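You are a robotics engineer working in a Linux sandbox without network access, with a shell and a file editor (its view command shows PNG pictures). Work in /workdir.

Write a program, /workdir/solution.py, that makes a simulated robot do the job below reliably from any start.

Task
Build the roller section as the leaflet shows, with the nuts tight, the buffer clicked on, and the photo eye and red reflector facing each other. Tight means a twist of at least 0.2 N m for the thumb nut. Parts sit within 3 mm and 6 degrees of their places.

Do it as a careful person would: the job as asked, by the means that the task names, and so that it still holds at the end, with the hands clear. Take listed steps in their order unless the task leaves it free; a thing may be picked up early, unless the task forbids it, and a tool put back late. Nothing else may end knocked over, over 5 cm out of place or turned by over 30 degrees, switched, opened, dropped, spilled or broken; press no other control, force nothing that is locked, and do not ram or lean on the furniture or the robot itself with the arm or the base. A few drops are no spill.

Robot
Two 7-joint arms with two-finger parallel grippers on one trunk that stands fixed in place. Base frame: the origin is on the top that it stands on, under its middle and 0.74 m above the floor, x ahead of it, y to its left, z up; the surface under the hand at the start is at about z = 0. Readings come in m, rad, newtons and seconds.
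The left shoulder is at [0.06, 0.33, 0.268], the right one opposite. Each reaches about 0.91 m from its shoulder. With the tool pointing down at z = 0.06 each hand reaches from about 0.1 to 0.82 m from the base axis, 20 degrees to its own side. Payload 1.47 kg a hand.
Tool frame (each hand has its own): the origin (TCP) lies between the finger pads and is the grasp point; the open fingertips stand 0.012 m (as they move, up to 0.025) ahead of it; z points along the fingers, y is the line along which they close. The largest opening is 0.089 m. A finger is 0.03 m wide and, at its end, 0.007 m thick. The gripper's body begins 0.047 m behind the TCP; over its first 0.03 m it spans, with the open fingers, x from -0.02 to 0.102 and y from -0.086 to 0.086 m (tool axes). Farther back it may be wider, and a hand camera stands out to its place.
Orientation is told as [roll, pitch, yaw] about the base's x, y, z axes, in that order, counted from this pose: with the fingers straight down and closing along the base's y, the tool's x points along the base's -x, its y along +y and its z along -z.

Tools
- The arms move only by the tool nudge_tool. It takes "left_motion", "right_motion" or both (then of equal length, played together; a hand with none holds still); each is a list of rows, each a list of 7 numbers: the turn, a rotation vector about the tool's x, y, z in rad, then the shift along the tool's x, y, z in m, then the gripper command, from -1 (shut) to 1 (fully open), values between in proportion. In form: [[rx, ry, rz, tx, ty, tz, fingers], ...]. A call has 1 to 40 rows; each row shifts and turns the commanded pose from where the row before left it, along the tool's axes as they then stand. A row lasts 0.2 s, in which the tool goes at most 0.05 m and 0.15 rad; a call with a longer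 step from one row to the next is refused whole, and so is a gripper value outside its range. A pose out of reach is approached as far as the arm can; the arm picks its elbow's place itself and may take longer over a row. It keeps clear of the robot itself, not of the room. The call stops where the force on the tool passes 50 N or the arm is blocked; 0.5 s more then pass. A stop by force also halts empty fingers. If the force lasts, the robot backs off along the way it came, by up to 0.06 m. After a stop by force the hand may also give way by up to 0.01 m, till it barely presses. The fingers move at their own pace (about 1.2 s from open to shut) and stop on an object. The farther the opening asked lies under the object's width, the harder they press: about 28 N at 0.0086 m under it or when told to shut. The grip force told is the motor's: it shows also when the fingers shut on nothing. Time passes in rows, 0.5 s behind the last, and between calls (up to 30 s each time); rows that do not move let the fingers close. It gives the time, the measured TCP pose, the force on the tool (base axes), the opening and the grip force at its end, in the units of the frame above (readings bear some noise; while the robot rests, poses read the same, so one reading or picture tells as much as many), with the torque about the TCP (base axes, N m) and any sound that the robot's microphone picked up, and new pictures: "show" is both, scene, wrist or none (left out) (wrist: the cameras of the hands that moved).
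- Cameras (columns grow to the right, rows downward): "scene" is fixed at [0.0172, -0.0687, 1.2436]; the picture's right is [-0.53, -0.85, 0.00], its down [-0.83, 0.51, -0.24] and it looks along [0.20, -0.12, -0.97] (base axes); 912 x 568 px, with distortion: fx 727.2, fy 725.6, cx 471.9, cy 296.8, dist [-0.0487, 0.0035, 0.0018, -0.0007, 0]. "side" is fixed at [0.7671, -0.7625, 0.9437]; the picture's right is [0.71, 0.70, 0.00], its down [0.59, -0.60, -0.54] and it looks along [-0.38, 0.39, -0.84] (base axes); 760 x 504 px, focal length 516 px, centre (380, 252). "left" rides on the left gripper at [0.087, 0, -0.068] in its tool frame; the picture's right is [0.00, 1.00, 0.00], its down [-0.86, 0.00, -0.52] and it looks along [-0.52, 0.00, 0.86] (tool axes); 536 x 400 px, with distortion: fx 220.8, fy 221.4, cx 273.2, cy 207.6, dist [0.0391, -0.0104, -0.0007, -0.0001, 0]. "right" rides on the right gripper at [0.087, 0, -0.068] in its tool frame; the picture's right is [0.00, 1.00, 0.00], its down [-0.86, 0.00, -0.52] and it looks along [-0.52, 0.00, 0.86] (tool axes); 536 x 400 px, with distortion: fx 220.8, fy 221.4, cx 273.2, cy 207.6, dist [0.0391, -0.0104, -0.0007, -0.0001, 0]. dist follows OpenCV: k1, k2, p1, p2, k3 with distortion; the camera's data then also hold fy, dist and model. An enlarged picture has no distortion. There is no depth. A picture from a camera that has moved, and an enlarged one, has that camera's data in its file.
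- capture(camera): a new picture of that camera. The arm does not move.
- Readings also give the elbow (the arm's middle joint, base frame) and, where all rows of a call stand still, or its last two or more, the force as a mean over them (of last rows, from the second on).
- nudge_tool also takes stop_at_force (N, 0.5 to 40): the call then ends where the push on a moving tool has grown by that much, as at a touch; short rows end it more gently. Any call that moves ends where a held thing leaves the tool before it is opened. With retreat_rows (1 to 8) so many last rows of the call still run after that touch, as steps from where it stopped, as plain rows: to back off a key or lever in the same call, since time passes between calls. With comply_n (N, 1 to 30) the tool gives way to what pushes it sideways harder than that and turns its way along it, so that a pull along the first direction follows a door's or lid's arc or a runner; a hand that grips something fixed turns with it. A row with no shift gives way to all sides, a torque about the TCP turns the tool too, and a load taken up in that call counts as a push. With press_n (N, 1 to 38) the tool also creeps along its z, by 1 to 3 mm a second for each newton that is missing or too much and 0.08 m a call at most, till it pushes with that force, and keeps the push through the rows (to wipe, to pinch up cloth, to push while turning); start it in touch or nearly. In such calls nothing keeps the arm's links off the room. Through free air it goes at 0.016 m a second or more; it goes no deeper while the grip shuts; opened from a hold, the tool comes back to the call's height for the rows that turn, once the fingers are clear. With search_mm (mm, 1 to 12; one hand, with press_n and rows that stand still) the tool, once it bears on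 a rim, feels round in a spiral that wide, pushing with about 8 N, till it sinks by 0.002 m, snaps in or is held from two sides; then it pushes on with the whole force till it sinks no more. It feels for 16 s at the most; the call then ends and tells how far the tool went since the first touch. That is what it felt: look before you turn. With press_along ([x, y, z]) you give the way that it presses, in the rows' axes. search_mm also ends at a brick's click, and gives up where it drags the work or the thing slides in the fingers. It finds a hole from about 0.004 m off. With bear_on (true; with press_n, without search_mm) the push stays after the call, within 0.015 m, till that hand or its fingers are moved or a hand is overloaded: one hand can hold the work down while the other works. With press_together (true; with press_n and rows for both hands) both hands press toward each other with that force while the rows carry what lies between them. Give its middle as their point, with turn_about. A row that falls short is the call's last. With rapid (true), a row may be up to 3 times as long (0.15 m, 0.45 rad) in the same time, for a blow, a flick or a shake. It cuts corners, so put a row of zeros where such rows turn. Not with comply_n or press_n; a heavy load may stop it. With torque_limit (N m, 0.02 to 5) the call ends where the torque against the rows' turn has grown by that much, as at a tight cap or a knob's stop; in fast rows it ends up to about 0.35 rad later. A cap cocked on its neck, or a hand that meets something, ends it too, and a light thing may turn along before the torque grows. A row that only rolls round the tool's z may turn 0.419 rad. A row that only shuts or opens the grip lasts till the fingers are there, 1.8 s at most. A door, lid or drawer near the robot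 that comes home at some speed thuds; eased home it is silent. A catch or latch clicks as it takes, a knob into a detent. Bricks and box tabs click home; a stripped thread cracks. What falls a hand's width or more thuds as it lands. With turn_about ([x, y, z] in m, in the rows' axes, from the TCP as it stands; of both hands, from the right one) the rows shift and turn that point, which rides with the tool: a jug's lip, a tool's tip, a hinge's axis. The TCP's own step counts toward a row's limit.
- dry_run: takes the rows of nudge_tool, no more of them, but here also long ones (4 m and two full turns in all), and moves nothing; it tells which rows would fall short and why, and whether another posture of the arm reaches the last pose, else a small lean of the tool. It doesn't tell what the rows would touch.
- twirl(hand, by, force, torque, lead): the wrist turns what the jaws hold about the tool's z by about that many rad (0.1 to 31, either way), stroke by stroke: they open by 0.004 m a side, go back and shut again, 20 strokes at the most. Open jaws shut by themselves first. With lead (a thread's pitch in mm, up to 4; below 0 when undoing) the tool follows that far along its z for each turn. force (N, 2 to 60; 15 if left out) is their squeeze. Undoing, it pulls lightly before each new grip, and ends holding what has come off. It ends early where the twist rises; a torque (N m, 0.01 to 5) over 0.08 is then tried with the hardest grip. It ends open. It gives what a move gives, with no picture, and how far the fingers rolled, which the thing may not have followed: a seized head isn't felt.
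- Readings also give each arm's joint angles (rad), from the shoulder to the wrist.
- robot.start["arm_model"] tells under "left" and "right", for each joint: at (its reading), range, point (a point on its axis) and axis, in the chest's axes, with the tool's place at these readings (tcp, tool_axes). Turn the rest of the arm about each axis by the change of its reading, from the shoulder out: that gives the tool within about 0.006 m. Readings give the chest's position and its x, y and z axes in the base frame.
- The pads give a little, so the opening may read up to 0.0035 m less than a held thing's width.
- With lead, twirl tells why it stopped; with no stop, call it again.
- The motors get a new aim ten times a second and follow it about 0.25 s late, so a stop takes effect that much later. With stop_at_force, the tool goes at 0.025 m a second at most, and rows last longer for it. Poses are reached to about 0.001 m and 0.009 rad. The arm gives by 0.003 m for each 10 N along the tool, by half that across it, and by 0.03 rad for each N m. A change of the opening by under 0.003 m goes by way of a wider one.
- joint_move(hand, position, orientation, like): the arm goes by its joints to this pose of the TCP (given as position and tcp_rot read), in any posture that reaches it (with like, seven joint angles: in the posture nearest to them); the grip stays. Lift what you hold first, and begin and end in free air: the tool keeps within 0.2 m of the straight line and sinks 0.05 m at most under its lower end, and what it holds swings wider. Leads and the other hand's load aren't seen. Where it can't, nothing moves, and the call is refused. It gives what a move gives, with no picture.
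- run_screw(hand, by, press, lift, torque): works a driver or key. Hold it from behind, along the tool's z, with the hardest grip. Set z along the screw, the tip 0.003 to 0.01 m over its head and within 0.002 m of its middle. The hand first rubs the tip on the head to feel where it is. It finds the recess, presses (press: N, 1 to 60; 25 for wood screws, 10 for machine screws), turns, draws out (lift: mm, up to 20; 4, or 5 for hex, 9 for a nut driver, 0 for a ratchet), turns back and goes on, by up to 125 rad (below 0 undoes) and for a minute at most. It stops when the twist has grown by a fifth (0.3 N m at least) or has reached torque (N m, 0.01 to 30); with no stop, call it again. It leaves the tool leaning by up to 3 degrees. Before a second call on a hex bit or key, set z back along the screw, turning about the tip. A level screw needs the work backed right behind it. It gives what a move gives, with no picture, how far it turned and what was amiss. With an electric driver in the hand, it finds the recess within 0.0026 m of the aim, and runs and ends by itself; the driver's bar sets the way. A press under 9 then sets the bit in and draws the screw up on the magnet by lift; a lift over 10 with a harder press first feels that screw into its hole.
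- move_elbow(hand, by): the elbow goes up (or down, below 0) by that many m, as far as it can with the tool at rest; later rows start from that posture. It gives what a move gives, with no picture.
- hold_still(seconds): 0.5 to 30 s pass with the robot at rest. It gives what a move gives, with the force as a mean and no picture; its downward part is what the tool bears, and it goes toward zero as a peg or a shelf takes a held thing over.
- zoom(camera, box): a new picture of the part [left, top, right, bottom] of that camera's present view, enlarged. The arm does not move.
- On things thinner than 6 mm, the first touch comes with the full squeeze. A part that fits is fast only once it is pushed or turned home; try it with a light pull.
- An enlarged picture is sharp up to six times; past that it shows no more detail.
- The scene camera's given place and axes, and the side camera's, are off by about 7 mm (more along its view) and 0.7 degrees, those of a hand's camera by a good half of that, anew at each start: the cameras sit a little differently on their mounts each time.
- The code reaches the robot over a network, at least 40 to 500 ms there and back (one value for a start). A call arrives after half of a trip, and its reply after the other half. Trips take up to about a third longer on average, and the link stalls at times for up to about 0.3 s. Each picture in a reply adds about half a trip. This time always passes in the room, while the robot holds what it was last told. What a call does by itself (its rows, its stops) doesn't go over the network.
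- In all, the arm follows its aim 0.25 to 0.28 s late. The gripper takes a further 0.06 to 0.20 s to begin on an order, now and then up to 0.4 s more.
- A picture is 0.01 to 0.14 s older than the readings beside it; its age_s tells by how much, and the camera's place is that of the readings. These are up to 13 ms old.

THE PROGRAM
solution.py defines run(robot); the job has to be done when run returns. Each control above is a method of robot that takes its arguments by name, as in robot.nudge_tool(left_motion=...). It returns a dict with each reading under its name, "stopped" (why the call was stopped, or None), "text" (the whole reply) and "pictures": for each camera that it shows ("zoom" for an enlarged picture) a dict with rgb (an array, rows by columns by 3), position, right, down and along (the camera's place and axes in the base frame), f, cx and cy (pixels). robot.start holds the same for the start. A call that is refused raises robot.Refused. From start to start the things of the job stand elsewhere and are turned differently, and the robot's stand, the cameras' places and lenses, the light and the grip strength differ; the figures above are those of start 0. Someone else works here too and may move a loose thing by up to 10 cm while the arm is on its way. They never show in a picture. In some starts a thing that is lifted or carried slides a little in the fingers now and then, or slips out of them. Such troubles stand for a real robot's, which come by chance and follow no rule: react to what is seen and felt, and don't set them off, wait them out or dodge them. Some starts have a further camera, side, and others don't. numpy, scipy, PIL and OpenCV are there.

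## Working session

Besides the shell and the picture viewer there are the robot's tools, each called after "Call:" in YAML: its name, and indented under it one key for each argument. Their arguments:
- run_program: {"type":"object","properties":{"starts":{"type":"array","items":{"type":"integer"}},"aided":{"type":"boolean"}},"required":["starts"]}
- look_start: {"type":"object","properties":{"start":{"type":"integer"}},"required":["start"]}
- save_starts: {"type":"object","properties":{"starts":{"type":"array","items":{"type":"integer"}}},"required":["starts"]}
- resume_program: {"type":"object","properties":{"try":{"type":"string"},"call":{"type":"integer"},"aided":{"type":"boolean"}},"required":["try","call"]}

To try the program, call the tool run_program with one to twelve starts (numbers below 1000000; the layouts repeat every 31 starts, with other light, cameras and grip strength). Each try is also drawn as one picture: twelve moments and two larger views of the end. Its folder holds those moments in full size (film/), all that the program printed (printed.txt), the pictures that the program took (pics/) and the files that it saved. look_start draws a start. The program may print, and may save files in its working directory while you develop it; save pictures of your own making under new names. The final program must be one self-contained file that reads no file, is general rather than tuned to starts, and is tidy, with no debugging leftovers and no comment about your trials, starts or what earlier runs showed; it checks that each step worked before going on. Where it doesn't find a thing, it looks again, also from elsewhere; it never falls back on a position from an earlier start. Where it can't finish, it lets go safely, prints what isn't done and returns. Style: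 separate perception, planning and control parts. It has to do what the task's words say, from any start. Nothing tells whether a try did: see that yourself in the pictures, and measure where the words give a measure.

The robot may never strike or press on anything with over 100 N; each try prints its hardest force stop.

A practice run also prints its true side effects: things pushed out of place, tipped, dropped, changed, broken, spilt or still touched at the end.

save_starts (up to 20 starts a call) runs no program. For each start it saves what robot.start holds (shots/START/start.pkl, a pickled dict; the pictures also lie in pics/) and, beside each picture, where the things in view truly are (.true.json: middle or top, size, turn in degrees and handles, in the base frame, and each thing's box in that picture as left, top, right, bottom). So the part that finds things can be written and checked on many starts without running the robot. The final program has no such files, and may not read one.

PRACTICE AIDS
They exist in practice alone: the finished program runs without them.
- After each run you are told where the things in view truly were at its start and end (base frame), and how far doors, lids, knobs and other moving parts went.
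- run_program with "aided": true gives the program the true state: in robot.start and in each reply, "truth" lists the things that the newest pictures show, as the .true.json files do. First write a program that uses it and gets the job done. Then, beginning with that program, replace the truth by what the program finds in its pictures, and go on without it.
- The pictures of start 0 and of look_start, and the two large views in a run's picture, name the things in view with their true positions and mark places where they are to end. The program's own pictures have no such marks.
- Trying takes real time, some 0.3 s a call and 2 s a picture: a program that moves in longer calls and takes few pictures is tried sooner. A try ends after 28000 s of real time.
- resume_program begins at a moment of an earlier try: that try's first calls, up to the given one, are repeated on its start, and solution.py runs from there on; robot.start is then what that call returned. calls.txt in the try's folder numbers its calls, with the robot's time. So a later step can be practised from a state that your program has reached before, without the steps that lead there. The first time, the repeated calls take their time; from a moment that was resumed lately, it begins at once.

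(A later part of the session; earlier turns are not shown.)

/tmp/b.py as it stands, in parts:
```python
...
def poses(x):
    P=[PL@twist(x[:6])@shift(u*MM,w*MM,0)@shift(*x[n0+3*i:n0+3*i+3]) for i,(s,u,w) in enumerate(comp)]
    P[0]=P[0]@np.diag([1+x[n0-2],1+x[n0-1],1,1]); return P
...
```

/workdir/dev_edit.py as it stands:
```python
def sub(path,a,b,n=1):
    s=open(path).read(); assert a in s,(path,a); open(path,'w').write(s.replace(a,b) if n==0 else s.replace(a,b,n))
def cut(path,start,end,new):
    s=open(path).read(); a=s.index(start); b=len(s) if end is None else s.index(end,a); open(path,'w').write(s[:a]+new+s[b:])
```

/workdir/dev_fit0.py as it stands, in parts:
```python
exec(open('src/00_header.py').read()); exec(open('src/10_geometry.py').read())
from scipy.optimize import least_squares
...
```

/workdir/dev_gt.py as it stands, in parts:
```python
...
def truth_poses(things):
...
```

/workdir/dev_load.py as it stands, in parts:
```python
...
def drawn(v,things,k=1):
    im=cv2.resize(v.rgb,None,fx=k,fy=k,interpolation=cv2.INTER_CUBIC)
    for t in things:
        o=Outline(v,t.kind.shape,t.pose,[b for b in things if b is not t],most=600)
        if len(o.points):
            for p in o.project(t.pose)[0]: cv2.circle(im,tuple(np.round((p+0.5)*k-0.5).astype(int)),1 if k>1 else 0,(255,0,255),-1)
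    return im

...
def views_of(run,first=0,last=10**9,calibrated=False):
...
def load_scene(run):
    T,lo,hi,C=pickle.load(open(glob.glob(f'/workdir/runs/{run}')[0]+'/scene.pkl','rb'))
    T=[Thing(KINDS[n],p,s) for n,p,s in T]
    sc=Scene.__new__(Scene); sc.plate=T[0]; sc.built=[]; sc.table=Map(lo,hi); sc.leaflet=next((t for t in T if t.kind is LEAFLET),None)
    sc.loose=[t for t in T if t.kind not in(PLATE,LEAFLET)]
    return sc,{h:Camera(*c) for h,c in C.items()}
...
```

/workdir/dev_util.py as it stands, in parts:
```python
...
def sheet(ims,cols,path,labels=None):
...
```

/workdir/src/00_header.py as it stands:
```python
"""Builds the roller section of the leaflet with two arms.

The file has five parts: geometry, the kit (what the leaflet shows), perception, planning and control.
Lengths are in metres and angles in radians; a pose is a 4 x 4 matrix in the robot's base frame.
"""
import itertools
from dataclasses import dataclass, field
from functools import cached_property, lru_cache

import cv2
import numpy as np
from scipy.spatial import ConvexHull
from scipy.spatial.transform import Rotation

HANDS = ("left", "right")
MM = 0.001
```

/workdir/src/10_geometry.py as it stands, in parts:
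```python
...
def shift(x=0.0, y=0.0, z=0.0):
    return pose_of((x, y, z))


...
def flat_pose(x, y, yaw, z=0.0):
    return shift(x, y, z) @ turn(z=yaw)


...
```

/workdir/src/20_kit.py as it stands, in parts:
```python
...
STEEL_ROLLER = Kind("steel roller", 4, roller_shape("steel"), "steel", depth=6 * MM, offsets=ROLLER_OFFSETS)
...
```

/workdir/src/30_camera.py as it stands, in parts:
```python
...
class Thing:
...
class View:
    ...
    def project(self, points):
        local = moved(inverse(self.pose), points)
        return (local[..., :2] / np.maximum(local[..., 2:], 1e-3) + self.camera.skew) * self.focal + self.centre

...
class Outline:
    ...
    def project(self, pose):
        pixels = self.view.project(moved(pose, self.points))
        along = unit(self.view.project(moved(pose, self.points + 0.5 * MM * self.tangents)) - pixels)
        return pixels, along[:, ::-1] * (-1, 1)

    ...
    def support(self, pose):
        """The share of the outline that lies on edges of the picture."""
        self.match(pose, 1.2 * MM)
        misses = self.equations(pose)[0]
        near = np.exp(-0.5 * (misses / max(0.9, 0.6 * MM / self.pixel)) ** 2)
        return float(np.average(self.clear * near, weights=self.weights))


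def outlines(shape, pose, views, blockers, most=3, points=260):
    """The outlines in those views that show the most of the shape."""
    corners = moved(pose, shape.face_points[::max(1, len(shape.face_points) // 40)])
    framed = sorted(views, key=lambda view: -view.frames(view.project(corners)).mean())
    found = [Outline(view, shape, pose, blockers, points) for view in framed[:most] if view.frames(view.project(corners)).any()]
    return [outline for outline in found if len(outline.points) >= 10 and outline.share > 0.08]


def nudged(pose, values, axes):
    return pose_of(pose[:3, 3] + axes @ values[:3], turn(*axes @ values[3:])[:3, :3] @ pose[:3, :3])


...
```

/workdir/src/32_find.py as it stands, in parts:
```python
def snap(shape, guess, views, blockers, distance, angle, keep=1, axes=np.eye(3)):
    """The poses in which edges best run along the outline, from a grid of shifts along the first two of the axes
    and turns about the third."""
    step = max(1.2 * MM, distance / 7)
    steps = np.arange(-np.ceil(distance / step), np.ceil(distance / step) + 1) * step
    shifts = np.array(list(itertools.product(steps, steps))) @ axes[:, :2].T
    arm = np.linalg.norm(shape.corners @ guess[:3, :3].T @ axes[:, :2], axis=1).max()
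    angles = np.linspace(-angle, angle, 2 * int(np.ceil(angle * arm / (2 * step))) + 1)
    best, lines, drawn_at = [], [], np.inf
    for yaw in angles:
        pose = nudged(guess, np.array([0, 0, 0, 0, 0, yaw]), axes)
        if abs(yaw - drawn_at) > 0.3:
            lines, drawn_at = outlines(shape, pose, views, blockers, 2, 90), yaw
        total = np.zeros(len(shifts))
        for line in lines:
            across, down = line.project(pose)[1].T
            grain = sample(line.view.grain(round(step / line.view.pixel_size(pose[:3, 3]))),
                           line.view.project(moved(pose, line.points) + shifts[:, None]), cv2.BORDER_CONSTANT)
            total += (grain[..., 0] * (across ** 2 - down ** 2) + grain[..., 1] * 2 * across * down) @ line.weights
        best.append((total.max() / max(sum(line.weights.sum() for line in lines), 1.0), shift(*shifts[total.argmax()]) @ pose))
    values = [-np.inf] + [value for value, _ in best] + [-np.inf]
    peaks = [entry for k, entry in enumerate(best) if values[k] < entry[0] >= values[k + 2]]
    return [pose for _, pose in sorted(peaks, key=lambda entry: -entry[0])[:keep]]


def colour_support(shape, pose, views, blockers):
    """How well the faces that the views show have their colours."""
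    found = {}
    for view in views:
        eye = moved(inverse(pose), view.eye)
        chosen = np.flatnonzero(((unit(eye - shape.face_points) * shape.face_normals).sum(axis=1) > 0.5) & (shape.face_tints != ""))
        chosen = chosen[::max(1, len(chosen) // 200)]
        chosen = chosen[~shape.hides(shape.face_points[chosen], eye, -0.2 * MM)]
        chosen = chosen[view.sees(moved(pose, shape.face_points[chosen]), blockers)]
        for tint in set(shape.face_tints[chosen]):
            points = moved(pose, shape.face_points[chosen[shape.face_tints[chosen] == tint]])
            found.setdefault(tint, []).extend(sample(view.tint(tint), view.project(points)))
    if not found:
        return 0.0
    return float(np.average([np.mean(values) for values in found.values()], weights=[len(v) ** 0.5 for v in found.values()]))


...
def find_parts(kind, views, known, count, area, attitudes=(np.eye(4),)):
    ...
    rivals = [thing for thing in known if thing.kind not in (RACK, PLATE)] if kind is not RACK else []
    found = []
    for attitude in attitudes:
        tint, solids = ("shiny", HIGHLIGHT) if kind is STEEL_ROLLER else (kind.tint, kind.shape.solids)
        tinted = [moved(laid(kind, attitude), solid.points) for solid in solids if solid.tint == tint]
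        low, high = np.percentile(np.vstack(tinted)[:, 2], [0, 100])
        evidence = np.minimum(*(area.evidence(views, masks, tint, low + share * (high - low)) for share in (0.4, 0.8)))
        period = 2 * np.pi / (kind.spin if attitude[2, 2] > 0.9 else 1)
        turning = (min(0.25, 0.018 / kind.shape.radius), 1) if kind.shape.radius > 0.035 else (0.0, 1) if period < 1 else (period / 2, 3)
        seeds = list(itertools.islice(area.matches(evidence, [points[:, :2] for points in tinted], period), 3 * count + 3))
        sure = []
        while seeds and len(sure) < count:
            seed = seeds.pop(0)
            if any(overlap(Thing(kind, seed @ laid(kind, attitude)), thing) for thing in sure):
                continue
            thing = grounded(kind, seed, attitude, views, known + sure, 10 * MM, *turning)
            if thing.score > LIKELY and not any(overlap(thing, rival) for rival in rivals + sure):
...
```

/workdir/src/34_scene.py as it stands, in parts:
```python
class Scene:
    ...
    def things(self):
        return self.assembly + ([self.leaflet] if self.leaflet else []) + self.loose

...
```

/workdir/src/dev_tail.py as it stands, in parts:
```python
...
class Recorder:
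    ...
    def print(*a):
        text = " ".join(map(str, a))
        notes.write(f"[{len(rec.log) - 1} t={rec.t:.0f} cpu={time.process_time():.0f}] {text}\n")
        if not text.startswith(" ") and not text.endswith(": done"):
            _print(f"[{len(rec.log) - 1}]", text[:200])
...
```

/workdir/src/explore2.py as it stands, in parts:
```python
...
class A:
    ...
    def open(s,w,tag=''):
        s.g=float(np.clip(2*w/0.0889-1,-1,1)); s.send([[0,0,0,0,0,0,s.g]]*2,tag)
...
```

```bash
cd /workdir && cat src/50_arm.py src/60_build.py
```

```text
# ======================================================================================================================
# Control: one arm
# ======================================================================================================================

SHUT = -1.0
MOST_ROWS = 40


class Trouble(Exception):
    """Something did not go as planned; the step may be tried again."""


class Link:
    """The robot and its latest readings."""

    def __init__(self, robot):
        self.robot, self.reading = robot, robot.start

    def call(self, name, **arguments):
        """Calls a control that gives readings, and returns why it stopped, if it did."""
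        self.reading = getattr(self.robot, name)(**arguments)
        return self.reading["stopped"]


class Arm:
    def __init__(self, link, hand):
        self.link, self.hand, self.camera = link, hand, Camera()
        self.lens = link.robot.start["pictures"][hand]
        self.aim, self.grip = self.pose, self._grip_for(self.opening)

    def _read(self, name):
        return self.link.reading[f"{self.hand}_{name}"]

    @property
    def pose(self):
        return pose_of(self._read("position"), Rotation.from_euler("xyz", self._read("tcp_rot")).as_matrix()) @ FINGERS_DOWN

    @property
    def opening(self):
        return self._read("opening")

    @property
    def polar(self):
        """The polar pose, with the roll counted the way the last joint has really turned."""
        polar = to_polar(self.hand, self.pose)
        joint = OUTWARD[self.hand] * self._read("joint angles")[6]
        polar[3] = joint + wrapped(polar[3] - joint)
        return polar

    @staticmethod
    def _grip_for(opening):
        return float(np.clip(2 * opening / WIDEST - 1, SHUT, 1.0))

    def _rows(self, poses, longest=ROW_SHIFT, widest=ROW_TURN):
        """Rows through the poses. They start from the measured pose, which takes out the error of the last move."""
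        here = between(self.aim, self.pose, 0.5)
        here[:3, 3] = self.pose[:3, 3]
        rows = []
        for pose in poses:
            distance, angle = gap(here, pose)
            count, start = max(1, int(np.ceil(max(distance / longest, angle / widest) - 0.05))), here
            for k in range(count):
                there = between(start, pose, (k + 1) / count)
                change = inverse(here) @ there
                rows.append([*map(float, rotation_vector(change)), *map(float, change[:3, 3]), self.grip])
                here = there
        return rows

    def _still(self, count):
        return [[0.0] * 6 + [self.grip]] * count

    def _play(self, rows, **options):
        for first in range(0, len(rows), MOST_ROWS):
            stopped = self.link.call("nudge_tool", **{f"{self.hand}_motion": rows[first:first + MOST_ROWS]}, **options)
            if stopped:
                self.aim = self.pose
                return stopped
        return None

    def reaches(self, poses):
        """Asks the robot whether the tool can go through these poses from where it is."""
        rows = self._rows(poses, np.inf, np.inf)
        return f"{self.hand} hand would fall short" not in self.link.robot.dry_run(**{f"{self.hand}_motion": rows})

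    def move(self, *poses):
        """Goes through the poses in free air."""
        stopped = self._play(self._rows(poses) + self._still(2))
        distance, angle = gap(self.pose, poses[-1])
        if stopped or distance > 0.015 or angle > 0.08:
            self.aim = self.pose
            raise Trouble(f"the {self.hand} arm did not get where it should ({stopped or 'it fell short'})")
        self.aim = poses[-1]

    def settle(self, *poses, tolerance=0.7 * MM):
        """Goes through the poses and corrects the last one until it is met."""
        self.move(*poses)
        for _ in range(3):
            if np.linalg.norm((self.pose - poses[-1])[:2, 3]) < tolerance and gap(self.pose, poses[-1])[1] < 0.007:
                break
            self.move(poses[-1])

    def lower(self, height, force):
        """Goes straight down to this height, or till it meets this force. Tells how far above the height it ended."""
        goal = between(self.aim, self.pose, 0.5)
        goal[:3, 3] = (*self.pose[:2, 3], height)
        if not self._play(self._rows([goal], 0.01) + self._still(1), stop_at_force=force):
            self.aim = goal
        return self.pose[2, 3] - height

    def lift(self, distance):
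        self.move(shift(z=distance) @ pose_of(self.pose[:3, 3], self.aim[:3, :3]))

    def press(self, force, rows=2, **options):
        """Pushes straight down with this force."""
        stopped = self._play(self._still(rows), press_n=force, press_along=(-self.pose[2, :3]).tolist(), **options)
        self.aim = self.pose
        return stopped

    def set_opening(self, opening, wait=True):
        """Without wait, the fingers go there during the next move."""
        self.grip = self._grip_for(opening)
        if wait:
            self._play(self._still(2))

    def twirl(self, torque, lead):
        stopped = self.link.call("twirl", hand=self.hand, by=31, force=15, torque=torque, lead=lead)
        self.aim, self.grip = self.pose, self._grip_for(self.opening)
        return stopped

    def look(self, points=None):
        """An enlarged view of these points, or else of the table under the hand."""
        size = np.array(self.lens["rgb"].shape[1::-1])
        centre = np.array([self.lens["cx"], self.lens["cy"]])
        middle, half = np.array([size[0] / 2, 0.0]), size / 3.6
        if points is not None:
            local = moved(inverse(self.pose @ self.camera.mount), points)
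            pixels = np.clip(local[:, :2] / np.maximum(local[:, 2:], 0.01) * self.lens["f"] + centre, 0, size)
            middle = (pixels.min(axis=0) + pixels.max(axis=0)) / 2
            half = size / 2 * np.clip(((np.ptp(pixels, axis=0) + 50) / size).max(), 0.3, 0.85)
        middle = np.clip(middle, half, size - half)
        reply = self.link.robot.zoom(camera=self.hand, box=[round(float(edge)) for edge in (*(middle - half), *(middle + half))])
        return View(reply["pictures"]["zoom"], self.camera, self.pose, self.opening)


# ======================================================================================================================
# Control: the job
# ======================================================================================================================

SURVEY = ((0.5, 55), (0.5, 5), (0.5, -45), (0.27, -65), (0.27, 0), (0.27, 70))
PARKED = 0.5, 85
ATTEMPTS = 10
NUT_TORQUE, NUT_PITCH = 0.3, 1.0


class Impossible(Exception):
    """The job can't be finished."""


@dataclass(eq=False)
class Load:
    """A part in the fingers. seen is its pose in the tool's axes as the camera last showed it."""
    kind: Kind
    hold: np.ndarray
    width: float
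    seen: np.ndarray


class Builder:
    def __init__(self, robot):
        self.link = Link(robot)
        self.arms = {hand: Arm(self.link, hand) for hand in HANDS}
        self.arm, self.scene, self.load = None, None, None

    # Getting about

    def use(self, hand):
        """Makes this the working hand, with the other one out of its way."""
        if self.arm is not self.arms[hand]:
            self.arm = self.arms[other(hand)]
            self.swing(*PARKED)
            self.arm = self.arms[hand]

    def swing(self, reach, bearing):
        """Goes high over the table to this reach and this bearing (degrees outward) from the shoulder."""
        self.travel(from_polar(self.arm.hand, [reach, OUTWARD[self.arm.hand] * np.radians(bearing), SURVEY_HEIGHT, 0, 0, 0]))

    def way(self, start, end, opening, load=None, absent=None):
        room = Room(self.scene.without(absent) if self.scene else [])
        return route(room, self.arm.hand, start, to_polar(self.arm.hand, end), opening, load)

    def travel(self, end, opening=None):
        arm = self.arm
        poses = self.way(arm.polar, end, max(arm.opening, opening or 0.0), self.load)
        if poses is None:
            raise Trouble(f"there is no clear way for the {arm.hand} arm")
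        if opening:
            arm.set_opening(opening, wait=False)
        arm.move(*poses)

    def view_of(self, position, height=SURVEY_HEIGHT, roll=0.0):
        """A view from as nearly above this position as the working arm gets."""
        polar = to_polar(self.arm.hand, shift(*position[:2], height) @ FINGERS_DOWN)
        polar[0], polar[3] = np.clip(polar[0], 0.27, 0.58 if height > 0.3 else 0.62), roll
        self.travel(from_polar(self.arm.hand, polar))
        return self.arm.look()

    # Looking

    def survey(self):
        """Views of the whole table from both hands."""
        views = []
        for hand in HANDS if self.arm is not self.arms["right"] else HANDS[::-1]:
            self.use(hand)
            for reach, bearing in SURVEY:
                self.swing(reach, bearing)
                views.append(self.arm.look())
        return views

    def plate_views(self, plate):
        """Views of the plate from opposite sides with each hand."""
        views = []
        for hand in (self.arm.hand, other(self.arm.hand)):
            self.use(hand)
            for roll in (1.5, 0.0, -1.5):
                views.append(self.view_of(plate.pose[:3, 3], 0.29 if roll else 0.2, roll))
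        return views

    def get_bearings(self):
        views = self.survey()
        for arm in self.arms.values():
            balance(arm.camera, [view for view in views if view.camera is arm.camera])
        plate = find_plate(views)
        if plate is None:
            views += self.survey()
            plate = find_plate(views)
        if plate is None:
            raise Impossible("the bed plate was not found")
        calibrate([plate], views, loose=True)
        self.scene = Scene(plate, views)
        views += self.plate_views(plate)
        calibrate([plate], views, loose=True)
        self.scene.take_stock(views)
        calibrate([plate] + [thing for thing in self.scene.loose if thing.score > 0.6 and thing.kind in (RAIL, BAR, STOP)], views)

    def look_round(self):
        """Checks the loose things under the hand, and looks for any that have gone from where they were."""
        view = self.arm.look()
        for thing in self.scene.refresh(view):
            print(f"{thing.kind.name}: no longer where it was")
            self.seek(thing.kind, thing.pose[:3, 3], [view])
        return view

    def seek(self, kind, position, views=()):
        """Looks for a lacking part round a position, from one side after another."""
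        views = list(views)
        for roll in (0.0, 1.6, -1.6):
            views.append(self.view_of(position, roll=roll))
            self.scene.add_parts(views, [kind], self.scene.table.around(position, 0.2 + kind.shape.radius), fallen=True)
            if self.scene.lacking(kind) <= 0:
                return

    def complete_stock(self, kind):
        if self.scene.lacking(kind) > 0:
            self.scene.add_parts(self.survey(), [kind], fallen=True)
        if not any(thing.kind is kind for thing in self.scene.loose):
            raise Trouble(f"no {kind.name} was found")

    def check_load(self):
        """Makes sure that the part is still held, and notes how it has slid."""
        arm, load = self.arm, self.load
        if arm.opening < load.width - 6 * MM:
            raise Trouble(f"the {load.kind.name} has left the fingers")
        guess = arm.pose @ load.seen
        found = find_in_hand(load.kind, guess, arm.look(moved(guess, load.kind.shape.corners)))
        distance, angle = gap(guess, found.pose)
        if found.score > 0.25 and (distance > 1.2 * MM or angle * load.kind.shape.radius > 1.5 * MM):
            seen = inverse(arm.pose) @ found.pose
            change = seen @ inverse(load.seen)
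            load.hold = load.hold @ inverse(shift(change[0, 3], 0.0, change[2, 3]) @ turn(y=rotation_vector(change)[1]))
            load.seen = seen
        return Thing(load.kind, arm.pose @ inverse(load.hold))

    # Handling parts

    def choose(self, step):
        """The best transfer that the robot confirms to be in reach."""
        for transfer in itertools.islice(Planner(self.scene, step, self.arm.hand).transfers(), 40):
            self.use(transfer.pick.hand)
            pick, put = transfer.pick, transfer.put
            going = self.way(self.arm.polar, pick.hover, pick.opening)
            carrying = self.way(to_polar(pick.hand, pick.hover), put.hover, transfer.grasp.width, transfer.grasp, transfer.thing)
            if going and carrying and self.arm.reaches([*thinned(going), pick.tool, pick.hover, *thinned(carrying), put.tool]):
                return transfer
        raise Trouble(f"no way was found to bring the {step.kind.name} to its place")

    def pick(self, transfer):
        """Takes the part. Tells False if it has been moved, so that a new plan is needed."""
        arm, thing, grasp = self.arm, transfer.thing, transfer.grasp
        self.travel(transfer.pick.hover, transfer.pick.opening)
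        planned = thing.pose
        self.look_round()
        distance, angle = gap(planned, thing.pose)
        if thing not in self.scene.loose or distance > 4 * MM or (angle > 0.1 and thing.kind is not NUT):
            return False
        if thing.kind is NUT:
            thing.pose = pose_of(thing.pose[:3, 3], planned[:3, :3])
        if gap(arm.pose, transfer.pick.hover)[0] > 0.02:
            self.travel(transfer.pick.hover)
        tool = thing.pose @ grasp.hold
        arm.settle(shift(z=0.06) @ tool, tolerance=1.2 * MM)
        if arm.lower(tool[2, 3], 6) > 4 * MM:
            raise Trouble(f"the fingers met something above the {thing.kind.name}")
        arm.set_opening(0.0)
        if not -5 * MM < arm.opening - grasp.width < 2.5 * MM:
            arm.set_opening(transfer.pick.opening)
            raise Trouble(f"the fingers did not close on the {thing.kind.name}")
        error = inverse(tool) @ arm.pose
        hold = grasp.hold @ shift(error[0, 3], 0.0, error[2, 3]) @ turn(y=rotation_vector(error)[1])
        guess = arm.pose @ inverse(hold)
        found = find_in_hand(thing.kind, guess, arm.look(moved(guess, thing.kind.shape.corners)))
        self.scene.loose.remove(thing)
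        self.load = Load(thing.kind, hold, grasp.width, inverse(arm.pose) @ found.pose)
        arm.move(shift(z=0.06) @ tool, transfer.pick.hover)
        return True

    def let_go(self, put):
        self.arm.set_opening(put.opening)
        self.load = None
        self.rise(put.hover)

    def rise(self, hover):
        arm = self.arm
        arm.move(pose_of((*arm.pose[:2, 3], min(hover[2, 3], arm.pose[2, 3] + 0.09)), arm.aim[:3, :3]), hover)

    def set_down(self, put, target):
        arm, kind = self.arm, self.load.kind
        self.travel(put.hover)
        self.check_load()
        tool = target @ self.load.hold
        arm.settle(shift(z=0.05) @ tool, tolerance=2 * MM)
        if arm.lower(tool[2, 3] - 3 * MM, 4) > 15 * MM:
            raise Trouble(f"the {kind.name} met something on its way down")
        self.scene.loose.append(Thing(kind, standing(kind, target)))
        self.let_go(put)
        self.look_round()

    def build_in(self, step, put, target):
        arm, scene = self.arm, self.scene
        place = inverse(scene.plate.pose) @ target
        self.travel(put.hover)
        for _ in range(4):
            held = self.check_load()
            if not scene.refresh_plate(arm.look(), [held]):
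                print("the plate was not recognised")
            if self.seat(step, scene.plate.pose @ place @ self.load.hold):
                break
            self.rise(put.hover)
        else:
            raise Trouble(f"the {step.kind.name} does not go into its place")
        if step.kind is NUT:
            self.tighten(scene.plate.pose @ place @ self.load.hold)
        self.let_go(put)
        self.verify(step)

    def seat(self, step, goal):
        """Brings the held part down into its place. Tells whether it went all the way; a nut only finds its thread."""
        arm = self.arm
        arm.settle(shift(z=step.entry + 6 * MM) @ goal)
        wanted = goal[2, 3] + (10.2 * MM if step.kind is NUT else 2 * MM)
        for _ in range(3):
            arm.lower(goal[2, 3] - 2 * MM, 8)
            if step.kind is BUFFER:
                arm.press(28, rows=8)
            if arm.pose[2, 3] < wanted and step.kind is not NUT:
                return True
            arm.press(8, search_mm=3 if step.kind is NUT else 4)
            if arm.pose[2, 3] < wanted:
                return True
        return False

    def tighten(self, goal):
        for _ in range(14):
            stopped = self.arm.twirl(NUT_TORQUE, NUT_PITCH)
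            if stopped and "torque" in stopped:
                return
        raise Trouble("the thumb nut did not get tight")

    def verify(self, step):
        scene, view = self.scene, self.arm.look()
        place = scene.plate.pose @ step.place
        freedom = np.array([4 * MM, 4 * MM, 4 * MM, 0.02, 0.02, 0.1])
        found = judged(step.kind, *fit(step.kind.shape, place, [view], scene.things, freedom), scene.things)
        print("  verify", round(found.score, 2), np.round((inverse(scene.plate.pose) @ (found.pose - place))[:3, 3] / MM, 1))
        scene.built.append(step)

    def recover(self):
        """Frees the hand after trouble."""
        arm = self.arm
        if self.load and arm.opening < self.load.width - 6 * MM:
            kind, self.load = self.load.kind, None
            arm.lift(max(0.0, TRAVEL_HEIGHT - arm.pose[2, 3]))
            self.seek(kind, arm.pose[:3, 3])
        elif self.load:
            raise Impossible("recovery with a load is not written")
        else:
            arm.lift(max(0.0, TRAVEL_HEIGHT - arm.pose[2, 3]))

    def carry_out(self, step):
        for _ in range(ATTEMPTS):
            try:
                self.complete_stock(step.kind)
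                transfer = self.choose(step)
                if not self.pick(transfer):
                    continue
                if transfer.final:
                    self.build_in(step, transfer.put, transfer.target)
                    print(f"{step.name}: done")
                    return
                self.set_down(transfer.put, transfer.target)
            except Trouble as trouble:
                print(f"{step.name}: {trouble}")
                self.recover()
        raise Impossible(f"{step.name} could not be built in")

    def build(self):
        self.get_bearings()
        for step in STEPS:
            self.carry_out(step)
        self.swing(*PARKED)


def thinned(poses):
    return poses[::-max(3, len(poses) // 12 + 1)][::-1]


def run(robot):
    builder = Builder(robot)
    try:
        builder.build()
    except (Impossible, Trouble) as reason:
        print("Not finished:", reason)
```

```bash
cd /workdir && cat src/dev_tail.py dev_load.py mk; cat /tmp/f.py; cat dev_truth.py dev_edit.py; ls runs
```

```text
# ---- development recorder
import pickle, time, traceback
DEV = dict(MODE)


class Recorder:
    def __init__(self, robot):
        self._robot, self.start, self.Refused = robot, robot.start, robot.Refused
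        self.log = [("start", {}, self._slim(robot.start))]
        self.t = 0.0

    @staticmethod
    def _slim(reply):
        return {k: ({c: {a: b for a, b in p.items() if a != "rgb"} for c, p in v.items()} if k == "pictures" else v) for k, v in reply.items()}

    def __getattr__(self, name):
        def call(**kw):
            reply = getattr(self._robot, name)(**kw)
            self.log.append((name, kw, self._slim(reply)))
            self.t = reply.get("t", self.t)
            if len(self.log) % 25 == 0:
                self.save()
            return reply
        return call

    def save(self):
        pickle.dump(self.log, open("log.pkl", "wb"))


_run, _print = run, print


def run(robot):
    global print, STEPS
    rec = Recorder(robot)
    notes = open("notes.txt", "w", buffering=1)

    def print(*a):
        text = " ".join(map(str, a))
        notes.write(f"[{len(rec.log) - 1} t={rec.t:.0f} cpu={time.process_time():.0f}] {text}\n")
        if not text.startswith(" ") and not text.endswith(": done"):
            _print(f"[{len(rec.log) - 1}]", text[:200])
    if "steps" in DEV:
        STEPS = [STEPS[i] for i in DEV["steps"]]
    if DEV.get("quick"):
        def tighten(self, goal):
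            self.arm.twirl(NUT_TORQUE, NUT_PITCH)
        Builder.tighten = tighten
    init = Builder.__init__

    def keep(self, r):
        init(self, r); rec.builder = self
    Builder.__init__ = keep
    bearings = Builder.get_bearings

    def noted(self):
        bearings(self)
        pickle.dump(([(t.kind.name, t.pose, t.score) for t in self.scene.things], self.scene.table.low, self.scene.table.high,
                     {h: (a.camera.mount, a.camera.skew, a.camera.table_colour) for h, a in self.arms.items()}), open("scene.pkl", "wb"))
        print("stock lacking:", [k.name for k in (*PARTS, RACK) if self.scene.lacking(k) > 0], "weak:", [(t.kind.name, round(t.score, 2)) for t in self.scene.things if t.score < 0.5])
    Builder.get_bearings = noted
    try:
        _run(rec)
    except Exception:
        _print(traceback.format_exc()[-900:])
    print("end; built", len(rec.builder.scene.built) if rec.builder.scene else None, "t", round(rec.t), "cpu", round(time.process_time()))
    rec.save()
import glob,pickle,time,sys
for f in sorted(glob.glob('/workdir/src/[0-9]*.py')): exec(compile(open(f).read(),f,'exec'))
exec(open('/workdir/dev_gt.py').read())
from dev_util import sheet
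import dev_truth
np.set_printoptions(precision=2,suppress=True,linewidth=200)
def tool_of(r,h): return pose_of(r[h+'_position'],Rotation.from_euler('xyz',r[h+'_tcp_rot']).as_matrix())@FINGERS_DOWN
def load_views(run):
    cams={h:Camera() for h in HANDS}; V=[]
    for h,r,p,t in pickle.load(open(f'/workdir/runs/{run}/log.pkl','rb')):
        V.append(View(p,cams[h],tool_of(r,h),r[h+'_opening'])); V[-1].hand=h; V[-1].tag=t
    return cams,V
def drawn(v,things,k=1):
    im=cv2.resize(v.rgb,None,fx=k,fy=k,interpolation=cv2.INTER_CUBIC)
    for t in things:
        o=Outline(v,t.kind.shape,t.pose,[b for b in things if b is not t],most=600)
        if len(o.points):
            for p in o.project(t.pose)[0]: cv2.circle(im,tuple(np.round((p+0.5)*k-0.5).astype(int)),1 if k>1 else 0,(255,0,255),-1)
    return im

def symmetries(k): return [f@s for f in ([np.eye(4),FLIP] if k.flips else [np.eye(4)]) for s in spins(k.spin)]
def err(t,G):
    c=[(gap(t.pose@s,g)[0]+0.01*gap(t.pose@s,g)[1],gap(t.pose@s,g)) for k,g in G if k is t.kind for s in symmetries(t.kind)]
    return '' if not c else '%.1f/%.0f'%(min(c)[1][0]*1000,np.degrees(min(c)[1][1]))
from PIL import Image
import os,json
def load_log(run):
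    run=glob.glob(f'/workdir/runs/{run}')[0]
    log=pickle.load(open(run+'/log.pkl','rb')); pics=sorted(glob.glob(run+'/pics/*_zoom.png'),key=lambda f:int(os.path.basename(f).split('_')[0])); k=0
    for e in log:
        if e[0]=='zoom': e[2]['pictures']['zoom']['file']=pics[k]; k+=1
    return log
def picture(e):
    p=dict(e[2]['pictures']['zoom']); p['rgb']=np.array(Image.open(p['file']).convert('RGB')); return p
def views_of(run,first=0,last=10**9,calibrated=False):
    log=load_log(run); cams={h:Camera() for h in HANDS}; V=[]
    if calibrated:
        for h,c in load_scene(run)[1].items(): cams[h]=c
    for i,e in enumerate(log):
        if 'left_position' in e[2]: r=e[2]
        if e[0]=='zoom' and first<=i<=last:
            h=e[1]['camera']; v=View(picture(e),cams[h],tool_of(r,h),r[h+'_opening']); v.hand=h; v.n=i; v.truth=e[2].get('truth'); V.append(v)
    return cams,V
KINDS={k.name:k for k in (*PARTS,RACK,PLATE,LEAFLET)}
def load_scene(run):
    T,lo,hi,C=pickle.load(open(glob.glob(f'/workdir/runs/{run}')[0]+'/scene.pkl','rb'))
    T=[Thing(KINDS[n],p,s) for n,p,s in T]
    sc=Scene.__new__(Scene); sc.plate=T[0]; sc.built=[]; sc.table=Map(lo,hi); sc.leaflet=next((t for t in T if t.kind is LEAFLET),None)
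    sc.loose=[t for t in T if t.kind not in(PLATE,LEAFLET)]
    return sc,{h:Camera(*c) for h,c in C.items()}
class Diverged(BaseException): pass
class Replay:
    """Plays a log back to the program."""
    class Refused(Exception): pass
    def __init__(s,run,until=10**9):
        s.log=load_log(run); s.i=0; s.until=until; s.start=dict(s.log[0][2])
        for p in s.start['pictures'].values(): p['rgb']=np.zeros((400,536,3),np.uint8)
    def __getattr__(s,name):
        def call(**kw):
            s.i+=1
            if s.i>=min(len(s.log),s.until) or s.log[s.i][0]!=name: raise Diverged(s.i,name)
            e=s.log[s.i]
            return dict(e[2],pictures={'zoom':picture(e)}) if name=='zoom' else e[2]
        return call
#!/bin/sh
# ./mk            final build;  ./mk "dict(...)"  development build
cd /workdir; cat src/[0-9]*.py > solution.py
if [ -n "$1" ]; then sed "s/dict(MODE)/$1/" src/dev_tail.py >> solution.py; fi
python3 -c "import ast;ast.parse(open('solution.py').read())" && wc -l solution.py
exec(open('dev_load.py').read())
for run in sys.argv[1:]:
    cams,V=load_views(run) if run<'014' else views_of(run,last=39); t0=time.time();G=truth_poses(dev_truth.things(int(run.split('start')[1])%31))
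    for h in HANDS: balance(cams[h],[v for v in V[:12] if v.hand==h])
    p=find_plate(V[:12]); calibrate([p],V[:12],True); sc=Scene(p,V[:12])
    if len(V)>12: calibrate([p],V,True)
    sc.take_stock(V); out=''
    for k in (PLATE,LEAFLET,RACK)+PARTS:
        f=[t for t in sc.things if t.kind is k]
        out+=f' | {k.name.split()[-1][:4]} '+' '.join('%.2f:%s'%(t.score,err(t,G).split('/')[0]) for t in f)+(' MISSING' if len(f)<k.count else '')
    print(run,out,round(time.time()-t0,1))
    if len(sys.argv)==2: sheet([drawn(v,sc.things) for v in V[:12]],3,f'pics/s.png')
import json,sys,glob
def things(n):
    out={}
    for f in glob.glob(f'shots/{n}/pics/*.true.json'):
        d=json.load(open(f))
        for t in d['things']:
            out[(t['name'],tuple(t['centre']))]=t
    return list(out.values())
if __name__=='__main__':
    for n in sys.argv[1:]:
        print('start',n)
        for t in sorted(things(n),key=lambda t:t['name']):
            print('  ',t['name'],t['centre'],t['size'],t['yaw'],t['tilt'],{k:v for k,v in t.items() if k not in('name','centre','size','yaw','tilt','box','foot_top_z')})
def sub(path,a,b,n=1):
    s=open(path).read(); assert a in s,(path,a); open(path,'w').write(s.replace(a,b) if n==0 else s.replace(a,b,n))
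def cut(path,start,end,new):
    s=open(path).read(); a=s.index(start); b=len(s) if end is None else s.index(end,a); open(path,'w').write(s[:a]+new+s[b:])
003_start5
004_start5
005_start5
006_start5
007_start5
008_start5
009_start5
010_start5
011_start5
012_start5
013_start0
013_start1
013_start12
013_start2
013_start3
013_start4
013_start6
013_start7
014_start5
014_start8
014_start9
```

```bash
cd /workdir && sed -n 38,56p src/32_find.py; cat /tmp/h.py; cat dev_gt.py; time ./py /tmp/f.py 014_start5 014_start9
```

```text
    if not found:
        return 0.0
    return float(np.average([np.mean(values) for values in found.values()], weights=[len(v) ** 0.5 for v in found.values()]))


def judged(kind, pose, lines, blockers):
    """The thing in this pose, scored from 0 to 1 by its edges, its colours and how much of it is seen."""
    if not lines:
        return Thing(kind, pose, 0.0)
    supports = np.array([line.support(pose) for line in lines])
    shares = np.array([line.share for line in lines])
    edges = np.average(supports, weights=shares * supports ** 2 + 1e-9)
    colours = colour_support(kind.shape, pose, [line.view for line in lines], blockers)
    return Thing(kind, pose, float(edges * min(1.0, colours / 0.75) * min(1.0, shares.sum() / kind.enough)))


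def surest(things):
    return max(things, key=lambda thing: thing.score)

exec(open('dev_load.py').read())
ims=[]
_g=grounded
def grounded(kind,seed,att,views,known,*a):
    t=_g(kind,seed,att,views,known,*a)
    if kind is STEEL_ROLLER:
        print('  ',seed[:2,3]*1000,round(yaw_of(seed),2),'->',t.pose[:3,3]*1000,round(yaw_of(t.pose),2),round(t.score,2),err(t,G))
        if t.score>0.3 and float(err(t,G).split('/')[0])>4 and len(ims)<8:
            for l in outlines(t.kind.shape,t.pose,views,known,1):
                c=l.view.project(t.pose[:3,3]).astype(int)*2; ims.append(drawn(l.view,[t],2)[max(0,c[1]-180):c[1]+180,max(0,c[0]-180):c[0]+180])
    return t
for n in (5,9):
    run=f'014_start{n}'
    sc,cams=load_scene(run); cams,V=views_of(run,last=41,calibrated=True); G=truth_poses(dev_truth.things(n))
    sc.loose=[t for t in sc.loose if t.kind is not STEEL_ROLLER]
    sc.add_parts(V,[STEEL_ROLLER]); print()
sheet(ims,4,'pics/s.png')
# truth -> (kind, pose); needs the kit in the namespace
def truth_poses(things):
    out=[]
    for t in things:
        c=np.array(t['centre']); y=np.radians(t['yaw']); n=t['name']
        k={'conveyor bed plate':PLATE,'slotted side rail':RAIL,'guide bar':BAR,'steel roller':STEEL_ROLLER,'red rubber roller':RED_ROLLER,'end stop':STOP,'post sleeve':SLEEVE,'photo eye':EYE,'reflector':REFLECTOR}.get(n)
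        if k is None: continue
        if k is PLATE: c[2]=0
        if k in(STOP,EYE): y+=np.pi/2
        if k is REFLECTOR: y-=np.pi/2
        P=flat_pose(c[0],c[1],y,c[2])
        if k in(EYE,REFLECTOR): P=P@shift(-k.shape.middle[0])
        out.append((k,P))
    return out
014_start5  | plat 0.82:0.5 | leaf 0.86: | rack 0.43: | rail 0.77:0.2 0.71:0.8 | bar 0.75:0.3 0.72:0.3 | roll 0.71:0.1 0.58:0.4 | roll 0.62:1.4 0.60:1.6 0.59:1.1 MISSING | stop 0.84:0.5 | buff 0.81: | eye 0.76:0.2 | refl 0.71:1.5 | slee 0.83:0.5 0.82:0.7 | nut 0.57: 0.53: 0.51: 0.50: 36.5
014_start9  | plat 0.75:0.5 | leaf 0.47: | rack 0.48: | rail 0.77:1.1 0.71:0.7 | bar 0.72:0.5 0.65:0.1 | roll 0.64:0.8 0.64:0.4 | roll 0.60:0.4 0.56:1.1 0.59:1.5 0.53:29.3 | stop 0.74:0.3 | buff 0.74: | eye 0.77:0.3 | refl 0.75:0.8 | slee 0.79:0.5 0.67:0.5 | nut 0.63: 0.57: 0.56: 0.52: 37.5
real	1m16.981s
user	1m18.645s
sys	0m2.460s
```

```bash
cd /workdir && time ./py /tmp/h.py
```

```text
   [641. 365.] 3.03 -> [645.03 370.78  16.  ] 2.99 0.33 6.8/0
   [200. 269.] 1.63 -> [201.29 273.44  22.  ] 1.63 0.55 1.6/1
   [248. 275.] 1.63 -> [249.14 274.66  22.  ] 1.59 0.62 1.7/1
   [293. 275.] 1.63 -> [295.64 275.88  22.  ] 1.59 0.58 2.0/1
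   [659. 362.] 3.03 -> [648.43 369.43  16.  ] 3.0 0.31 6.4/1
   [623. 368.] 2.91 -> [628.36 357.04  16.  ] 3.04 0.17 18.0/3
   [677. 359.] 3.03 -> [667.6  367.38  16.  ] 2.96 0.25 22.9/1
   [605. 371.] 2.91 -> [614.82 375.58  16.  ] 3.07 0.11 32.3/5
   [155.17 270.77] 1.63 -> [165.67 280.76  16.  ] 1.69 0.02 37.9/5
   [341.82 276.95] 1.59 -> [340.87 265.97  22.  ] 1.6 0.03 46.6/0

   [464. 501.] 2.21 -> [466.15 500.69  16.  ] 2.22 0.52 0.3/1
   [476. 486.] 2.21 -> [480.28 489.49  16.  ] 2.17 0.35 18.3/1
   [452. 516.] 2.21 -> [454.61 521.5   16.  ] 2.32 0.22 23.5/7
   [350. 306.] 1.63 -> [349.65 304.26  22.  ] 1.6 0.6 1.4/0
   [395. 303.] 1.63 -> [396.06 305.97  22.  ] 1.6 0.64 1.0/0
   [533. 309.] 1.63 -> [535.32 310.71  22.  ] 1.6 0.57 1.7/0
   [488. 468.] 2.21 -> [483.6  477.97  16.  ] 2.21 0.53 29.0/1
   [440. 534.] 2.21 -> [448.38 528.89  16.  ] 2.32 0.16 33.0/7
   [429.4  472.69] 2.22 -> [439.91 480.9   16.  ] 2.21 0.0 32.9/1
   [502.9  528.69] 2.22 -> [495.65 519.1   16.  ] 2.43 0.03 34.7/13
   [303.47 302.86] 1.6 -> [301.84 291.95  22.  ] 1.58 0.03 48.4/2
   [442.24 307.43] 1.6 -> [442.28 306.64  22.  ] 1.6 0.02 46.3/0
   [489.14 309.35] 1.6 -> [489.06 307.69  22.  ] 1.6 0.05 46.0/0
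   [581.5  312.07] 1.6 -> [590.63 301.08  16.  ] 1.83 0.0 56.5/13

real	0m13.402s
user	0m13.237s
sys	0m0.467s
```

View /workdir/pics/s.png

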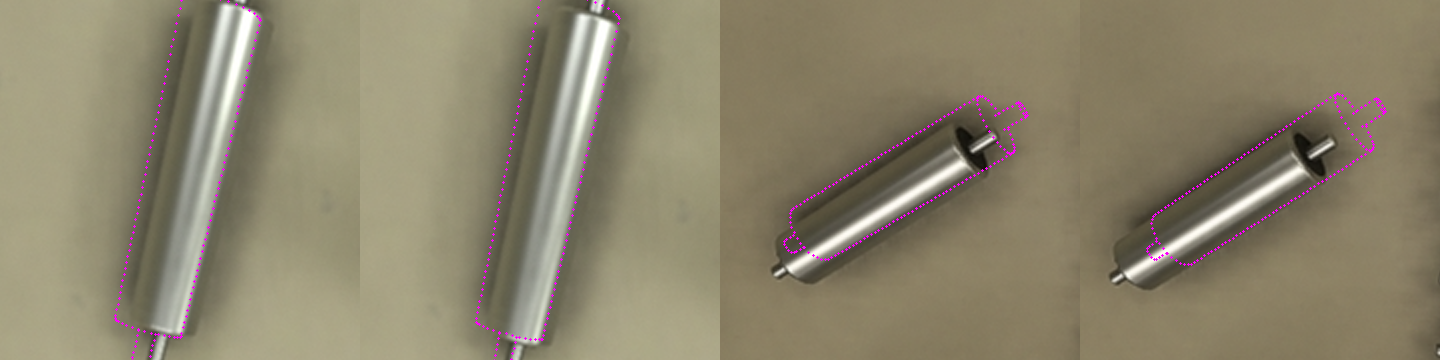

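```bash
cd /workdir && cat > /tmp/e.py <<'EOF'
from dev_edit import *
f='src/32_find.py'
sub(f,'''    best, lines, drawn_at = [], [], np.inf
    for yaw in angles:
        pose = nudged(guess, np.array([0, 0, 0, 0, 0, yaw]), axes)
''','''    poses, totals, lines, drawn_at = [], [], [], np.inf
    for yaw in angles:
        pose = nudged(guess, np.array([0, 0, 0, 0, 0, yaw]), axes)
''')
cut(f,'        best.append((total.max()','def colour_support','''        poses.append(pose)
        totals.append(total / max(sum(line.weights.sum() for line in lines), 1.0))
    totals = np.reshape(totals, (len(angles), len(steps), len(steps)))
    peaks = np.flatnonzero(totals == maximum_filter(totals, 3, mode="nearest"))
    peaks = peaks[np.argsort(-totals.ravel()[peaks])[:keep]]
    return [shift(*shifts[peak % len(shifts)]) @ poses[peak // len(shifts)] for peak in peaks]


''')
sub(f,'weights=shares * supports ** 2 + 1e-9','weights=(shares * supports) ** 2 + 1e-9')
sub(f,'turning = (min(0.25, 0.018 / kind.shape.radius), 1) if','turning = (min(0.25, 0.018 / kind.shape.radius), 3 if kind is STEEL_ROLLER else 1) if')
sub(f,'(period / 2, 3)','(period / 2, 4)')
sub('src/00_header.py','from scipy.spatial import ConvexHull','from scipy.ndimage import maximum_filter\nfrom scipy.spatial import ConvexHull')
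EOF
./py /tmp/e.py; ./py /tmp/h.py;  (./py /tmp/f.py 014_start5 014_start9 014_start8 > /tmp/o1 &  ./py /tmp/f.py 013_start0 013_start1 013_start2 > /tmp/o2; wait); cat /tmp/o1 /tmp/o2
```

```text
   [641. 365.] 3.03 -> [645.7  364.41  16.  ] 2.99 0.52 0.8/0
   [200. 269.] 1.63 -> [201.29 273.44  22.  ] 1.63 0.54 1.6/1
   [248. 275.] 1.63 -> [249.14 274.66  22.  ] 1.59 0.63 1.7/1
   [293. 275.] 1.63 -> [295.64 275.88  22.  ] 1.59 0.58 2.0/1
   [659. 362.] 3.03 -> [648.43 369.43  16.  ] 3.0 0.31 6.4/1
   [197. 287.] 1.63 -> [197.08 288.28  22.  ] 1.45 0.35 17.0/9
   [623. 368.] 2.91 -> [630.32 373.15  16.  ] 2.99 0.25 17.3/0
   [203. 251.] 1.63 -> [212.45 255.6   22.  ] 1.74 0.29 19.4/8
   [677. 359.] 3.03 -> [672.45 366.41  16.  ] 2.96 0.25 27.6/1
   [197. 308.] 1.63 -> [201.39 297.49  22.  ] 1.59 0.49 25.5/1
   [605. 371.] 2.91 -> [614.81 376.77  16.  ] 2.91 0.14 32.8/4
   [638.73 318.74] 2.99 -> [639.77 329.93  16.  ] -3.08 0.0 34.5/12
   [652.66 410.08] 2.99 -> [656.5  400.65  16.  ] -3.04 0.0 38.4/15
   [155.17 270.77] 1.63 -> [165.4  280.95  16.  ] 1.88 0.06 38.2/16
   [202.95 273.59] 1.59 -> [202.1  273.28  22.  ] 1.58 0.59 1.3/1
   [341.82 276.95] 1.59 -> [351.91 266.02  22.  ] 1.62 0.04 57.5/1

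   [464. 501.] 2.21 -> [466.15 500.69  16.  ] 2.22 0.54 0.3/1
   [476. 486.] 2.21 -> [483.32 478.32  16.  ] 2.21 0.53 28.5/1
   [452. 516.] 2.21 -> [462.56 512.19  16.  ] 2.31 0.29 11.7/6
   [350. 306.] 1.63 -> [349.65 304.26  22.  ] 1.6 0.6 1.4/0
   [395. 303.] 1.63 -> [396.06 305.97  22.  ] 1.6 0.65 1.0/0
   [533. 309.] 1.63 -> [535.32 310.71  22.  ] 1.6 0.59 1.7/0
   [488. 468.] 2.21 -> [483.6  477.97  16.  ] 2.21 0.52 29.0/1
   [440. 534.] 2.21 -> [448.77 523.92  16.  ] 2.23 0.28 28.7/2
   [429.4  472.69] 2.22 -> [440.01 479.45  16.  ] 2.45 0.01 33.8/15
   [502.9  528.69] 2.22 -> [495.65 519.1   16.  ] 2.43 0.03 34.7/13
   [303.47 302.86] 1.6 -> [301.84 291.95  22.  ] 1.58 0.02 48.4/2
   [442.24 307.43] 1.6 -> [433.56 305.35  22.  ] 1.73 0.14 37.6/7
   [489.14 309.35] 1.6 -> [495.84 307.81  22.  ] 1.5 0.07 39.2/6
   [581.5  312.07] 1.6 -> [571.63 313.36  16.  ] 1.81 0.03 37.4/12

014_start5  | plat 0.82:0.5 | leaf 0.85: | rack 0.43: | rail 0.77:0.2 0.72:0.8 | bar 0.74:0.3 0.68:0.3 | roll 0.72:0.1 0.60:0.4 | roll 0.63:1.4 0.60:1.1 0.59:1.6 0.54:1.5 | stop 0.84:0.5 | buff 0.82: | eye 0.77:0.2 | refl 0.71:1.5 | slee 0.83:0.5 0.82:0.7 | nut 0.57: 0.53: 0.51: 0.50: 44.7
014_start9  | plat 0.75:0.5 | leaf 0.47: | rack 0.49: | rail 0.75:1.1 0.73:0.7 | bar 0.72:0.5 0.66:0.1 | roll 0.65:0.8 0.64:0.4 | roll 0.61:0.4 0.59:1.1 0.60:1.5 0.54:0.7 | stop 0.74:0.3 | buff 0.74: | eye 0.77:0.3 | refl 0.75:0.8 | slee 0.79:0.5 0.67:0.5 | nut 0.63: 0.57: 0.56: 0.52: 44.4
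014_start8  | plat 0.84:0.4 | leaf 0.54: | rack 0.42: | rail 0.78:1.7 0.76:1.5 | bar 0.93:1.1 0.69:0.6 | roll 0.66:1.7 0.68:1.7 | roll 0.55:2.4 0.54:2.2 0.52:0.7 0.51:1.5 | stop 0.72:0.4 | buff 0.72: | eye 0.78:1.1 | refl 0.58:1.3 | slee 0.77:1.0 0.71:0.9 | nut 0.60: 0.49: 0.46: 0.43: 60.5
013_start0  | plat 0.79:1.2 | leaf 0.90: | rack 0.51: | rail 0.83:1.0 0.81:0.6 | bar 0.81:1.4 0.75:1.7 | roll 0.71:1.2 0.56:2.8 | roll 0.66:1.9 0.58:0.9 0.59:1.2 0.51:1.8 | stop 0.62:4.2 | buff 0.80: | eye 0.76:0.5 | refl 0.83:0.8 | slee 0.86:1.3 0.83:1.3 | nut 0.70: 0.57: 0.56: 0.56: 36.9
013_start1  | plat 0.84:0.9 | leaf 0.88: | rack 0.59: | rail 0.72:1.2 0.76:1.5 | bar 0.77:1.3 0.74:0.7 | roll 0.76:1.1 0.65:1.0 | roll 0.55:1.2 0.58:1.7 0.58:2.0 0.63:2.0 | stop 0.79:1.2 | buff 0.77: | eye 0.83:1.1 | refl 0.69:0.8 | slee 0.83:1.0 0.80:1.1 | nut 0.70: 0.67: 0.58: 0.53: 29.8
013_start2  | plat 0.75:1.3 | leaf 0.76: | rack 0.55: | rail 0.71:1.3 0.69:1.5 | bar 0.69:1.3 0.67:1.6 | roll 0.77:1.7 0.60:1.1 | roll 0.69:1.2 0.60:0.6 0.59:1.1 0.60:0.3 | stop 0.88:0.8 | buff 0.71: | eye 0.85:0.3 | refl 0.75:0.9 | slee 0.86:1.2 0.59:0.7 | nut 0.72: 0.58: 0.57: 0.51: 28.5
```

```bash
cd /workdir && cat > /tmp/h2.py <<'EOF'
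exec(open('dev_load.py').read())
run='014_start9'
sc,cams=load_scene(run); cams,V=views_of(run,last=41,calibrated=True); G=truth_poses(dev_truth.things(9))
sc.loose=[t for t in sc.loose if t.kind is not STEEL_ROLLER]
ims=[]
for P in (flat_pose(.46615,.50069,2.22,.016),flat_pose(.48332,.47832,2.21,.016)):
    L=outlines(STEEL_ROLLER.shape,P,V,sc.things)
    print([(round(l.share,2),round(l.support(P),2)) for l in L], colour_support(STEEL_ROLLER.shape,P,[l.view for l in L],sc.things))
    for l in L:
        c=l.view.project(P[:3,3]).astype(int)*2; ims.append(drawn(l.view,[Thing(STEEL_ROLLER,P)],2)[max(0,c[1]-150):c[1]+150,max(0,c[0]-150):c[0]+150])
sheet(ims,3,'pics/s.png')
EOF
./py /tmp/h2.py
```

```text
[(np.float64(1.0), 0.58), (np.float64(0.73), 0.48), (np.float64(0.54), 0.33)] 0.7736778855323792
[(np.float64(1.0), 0.15), (np.float64(0.68), 0.64), (np.float64(0.49), 0.41)] 0.7082061767578125
```

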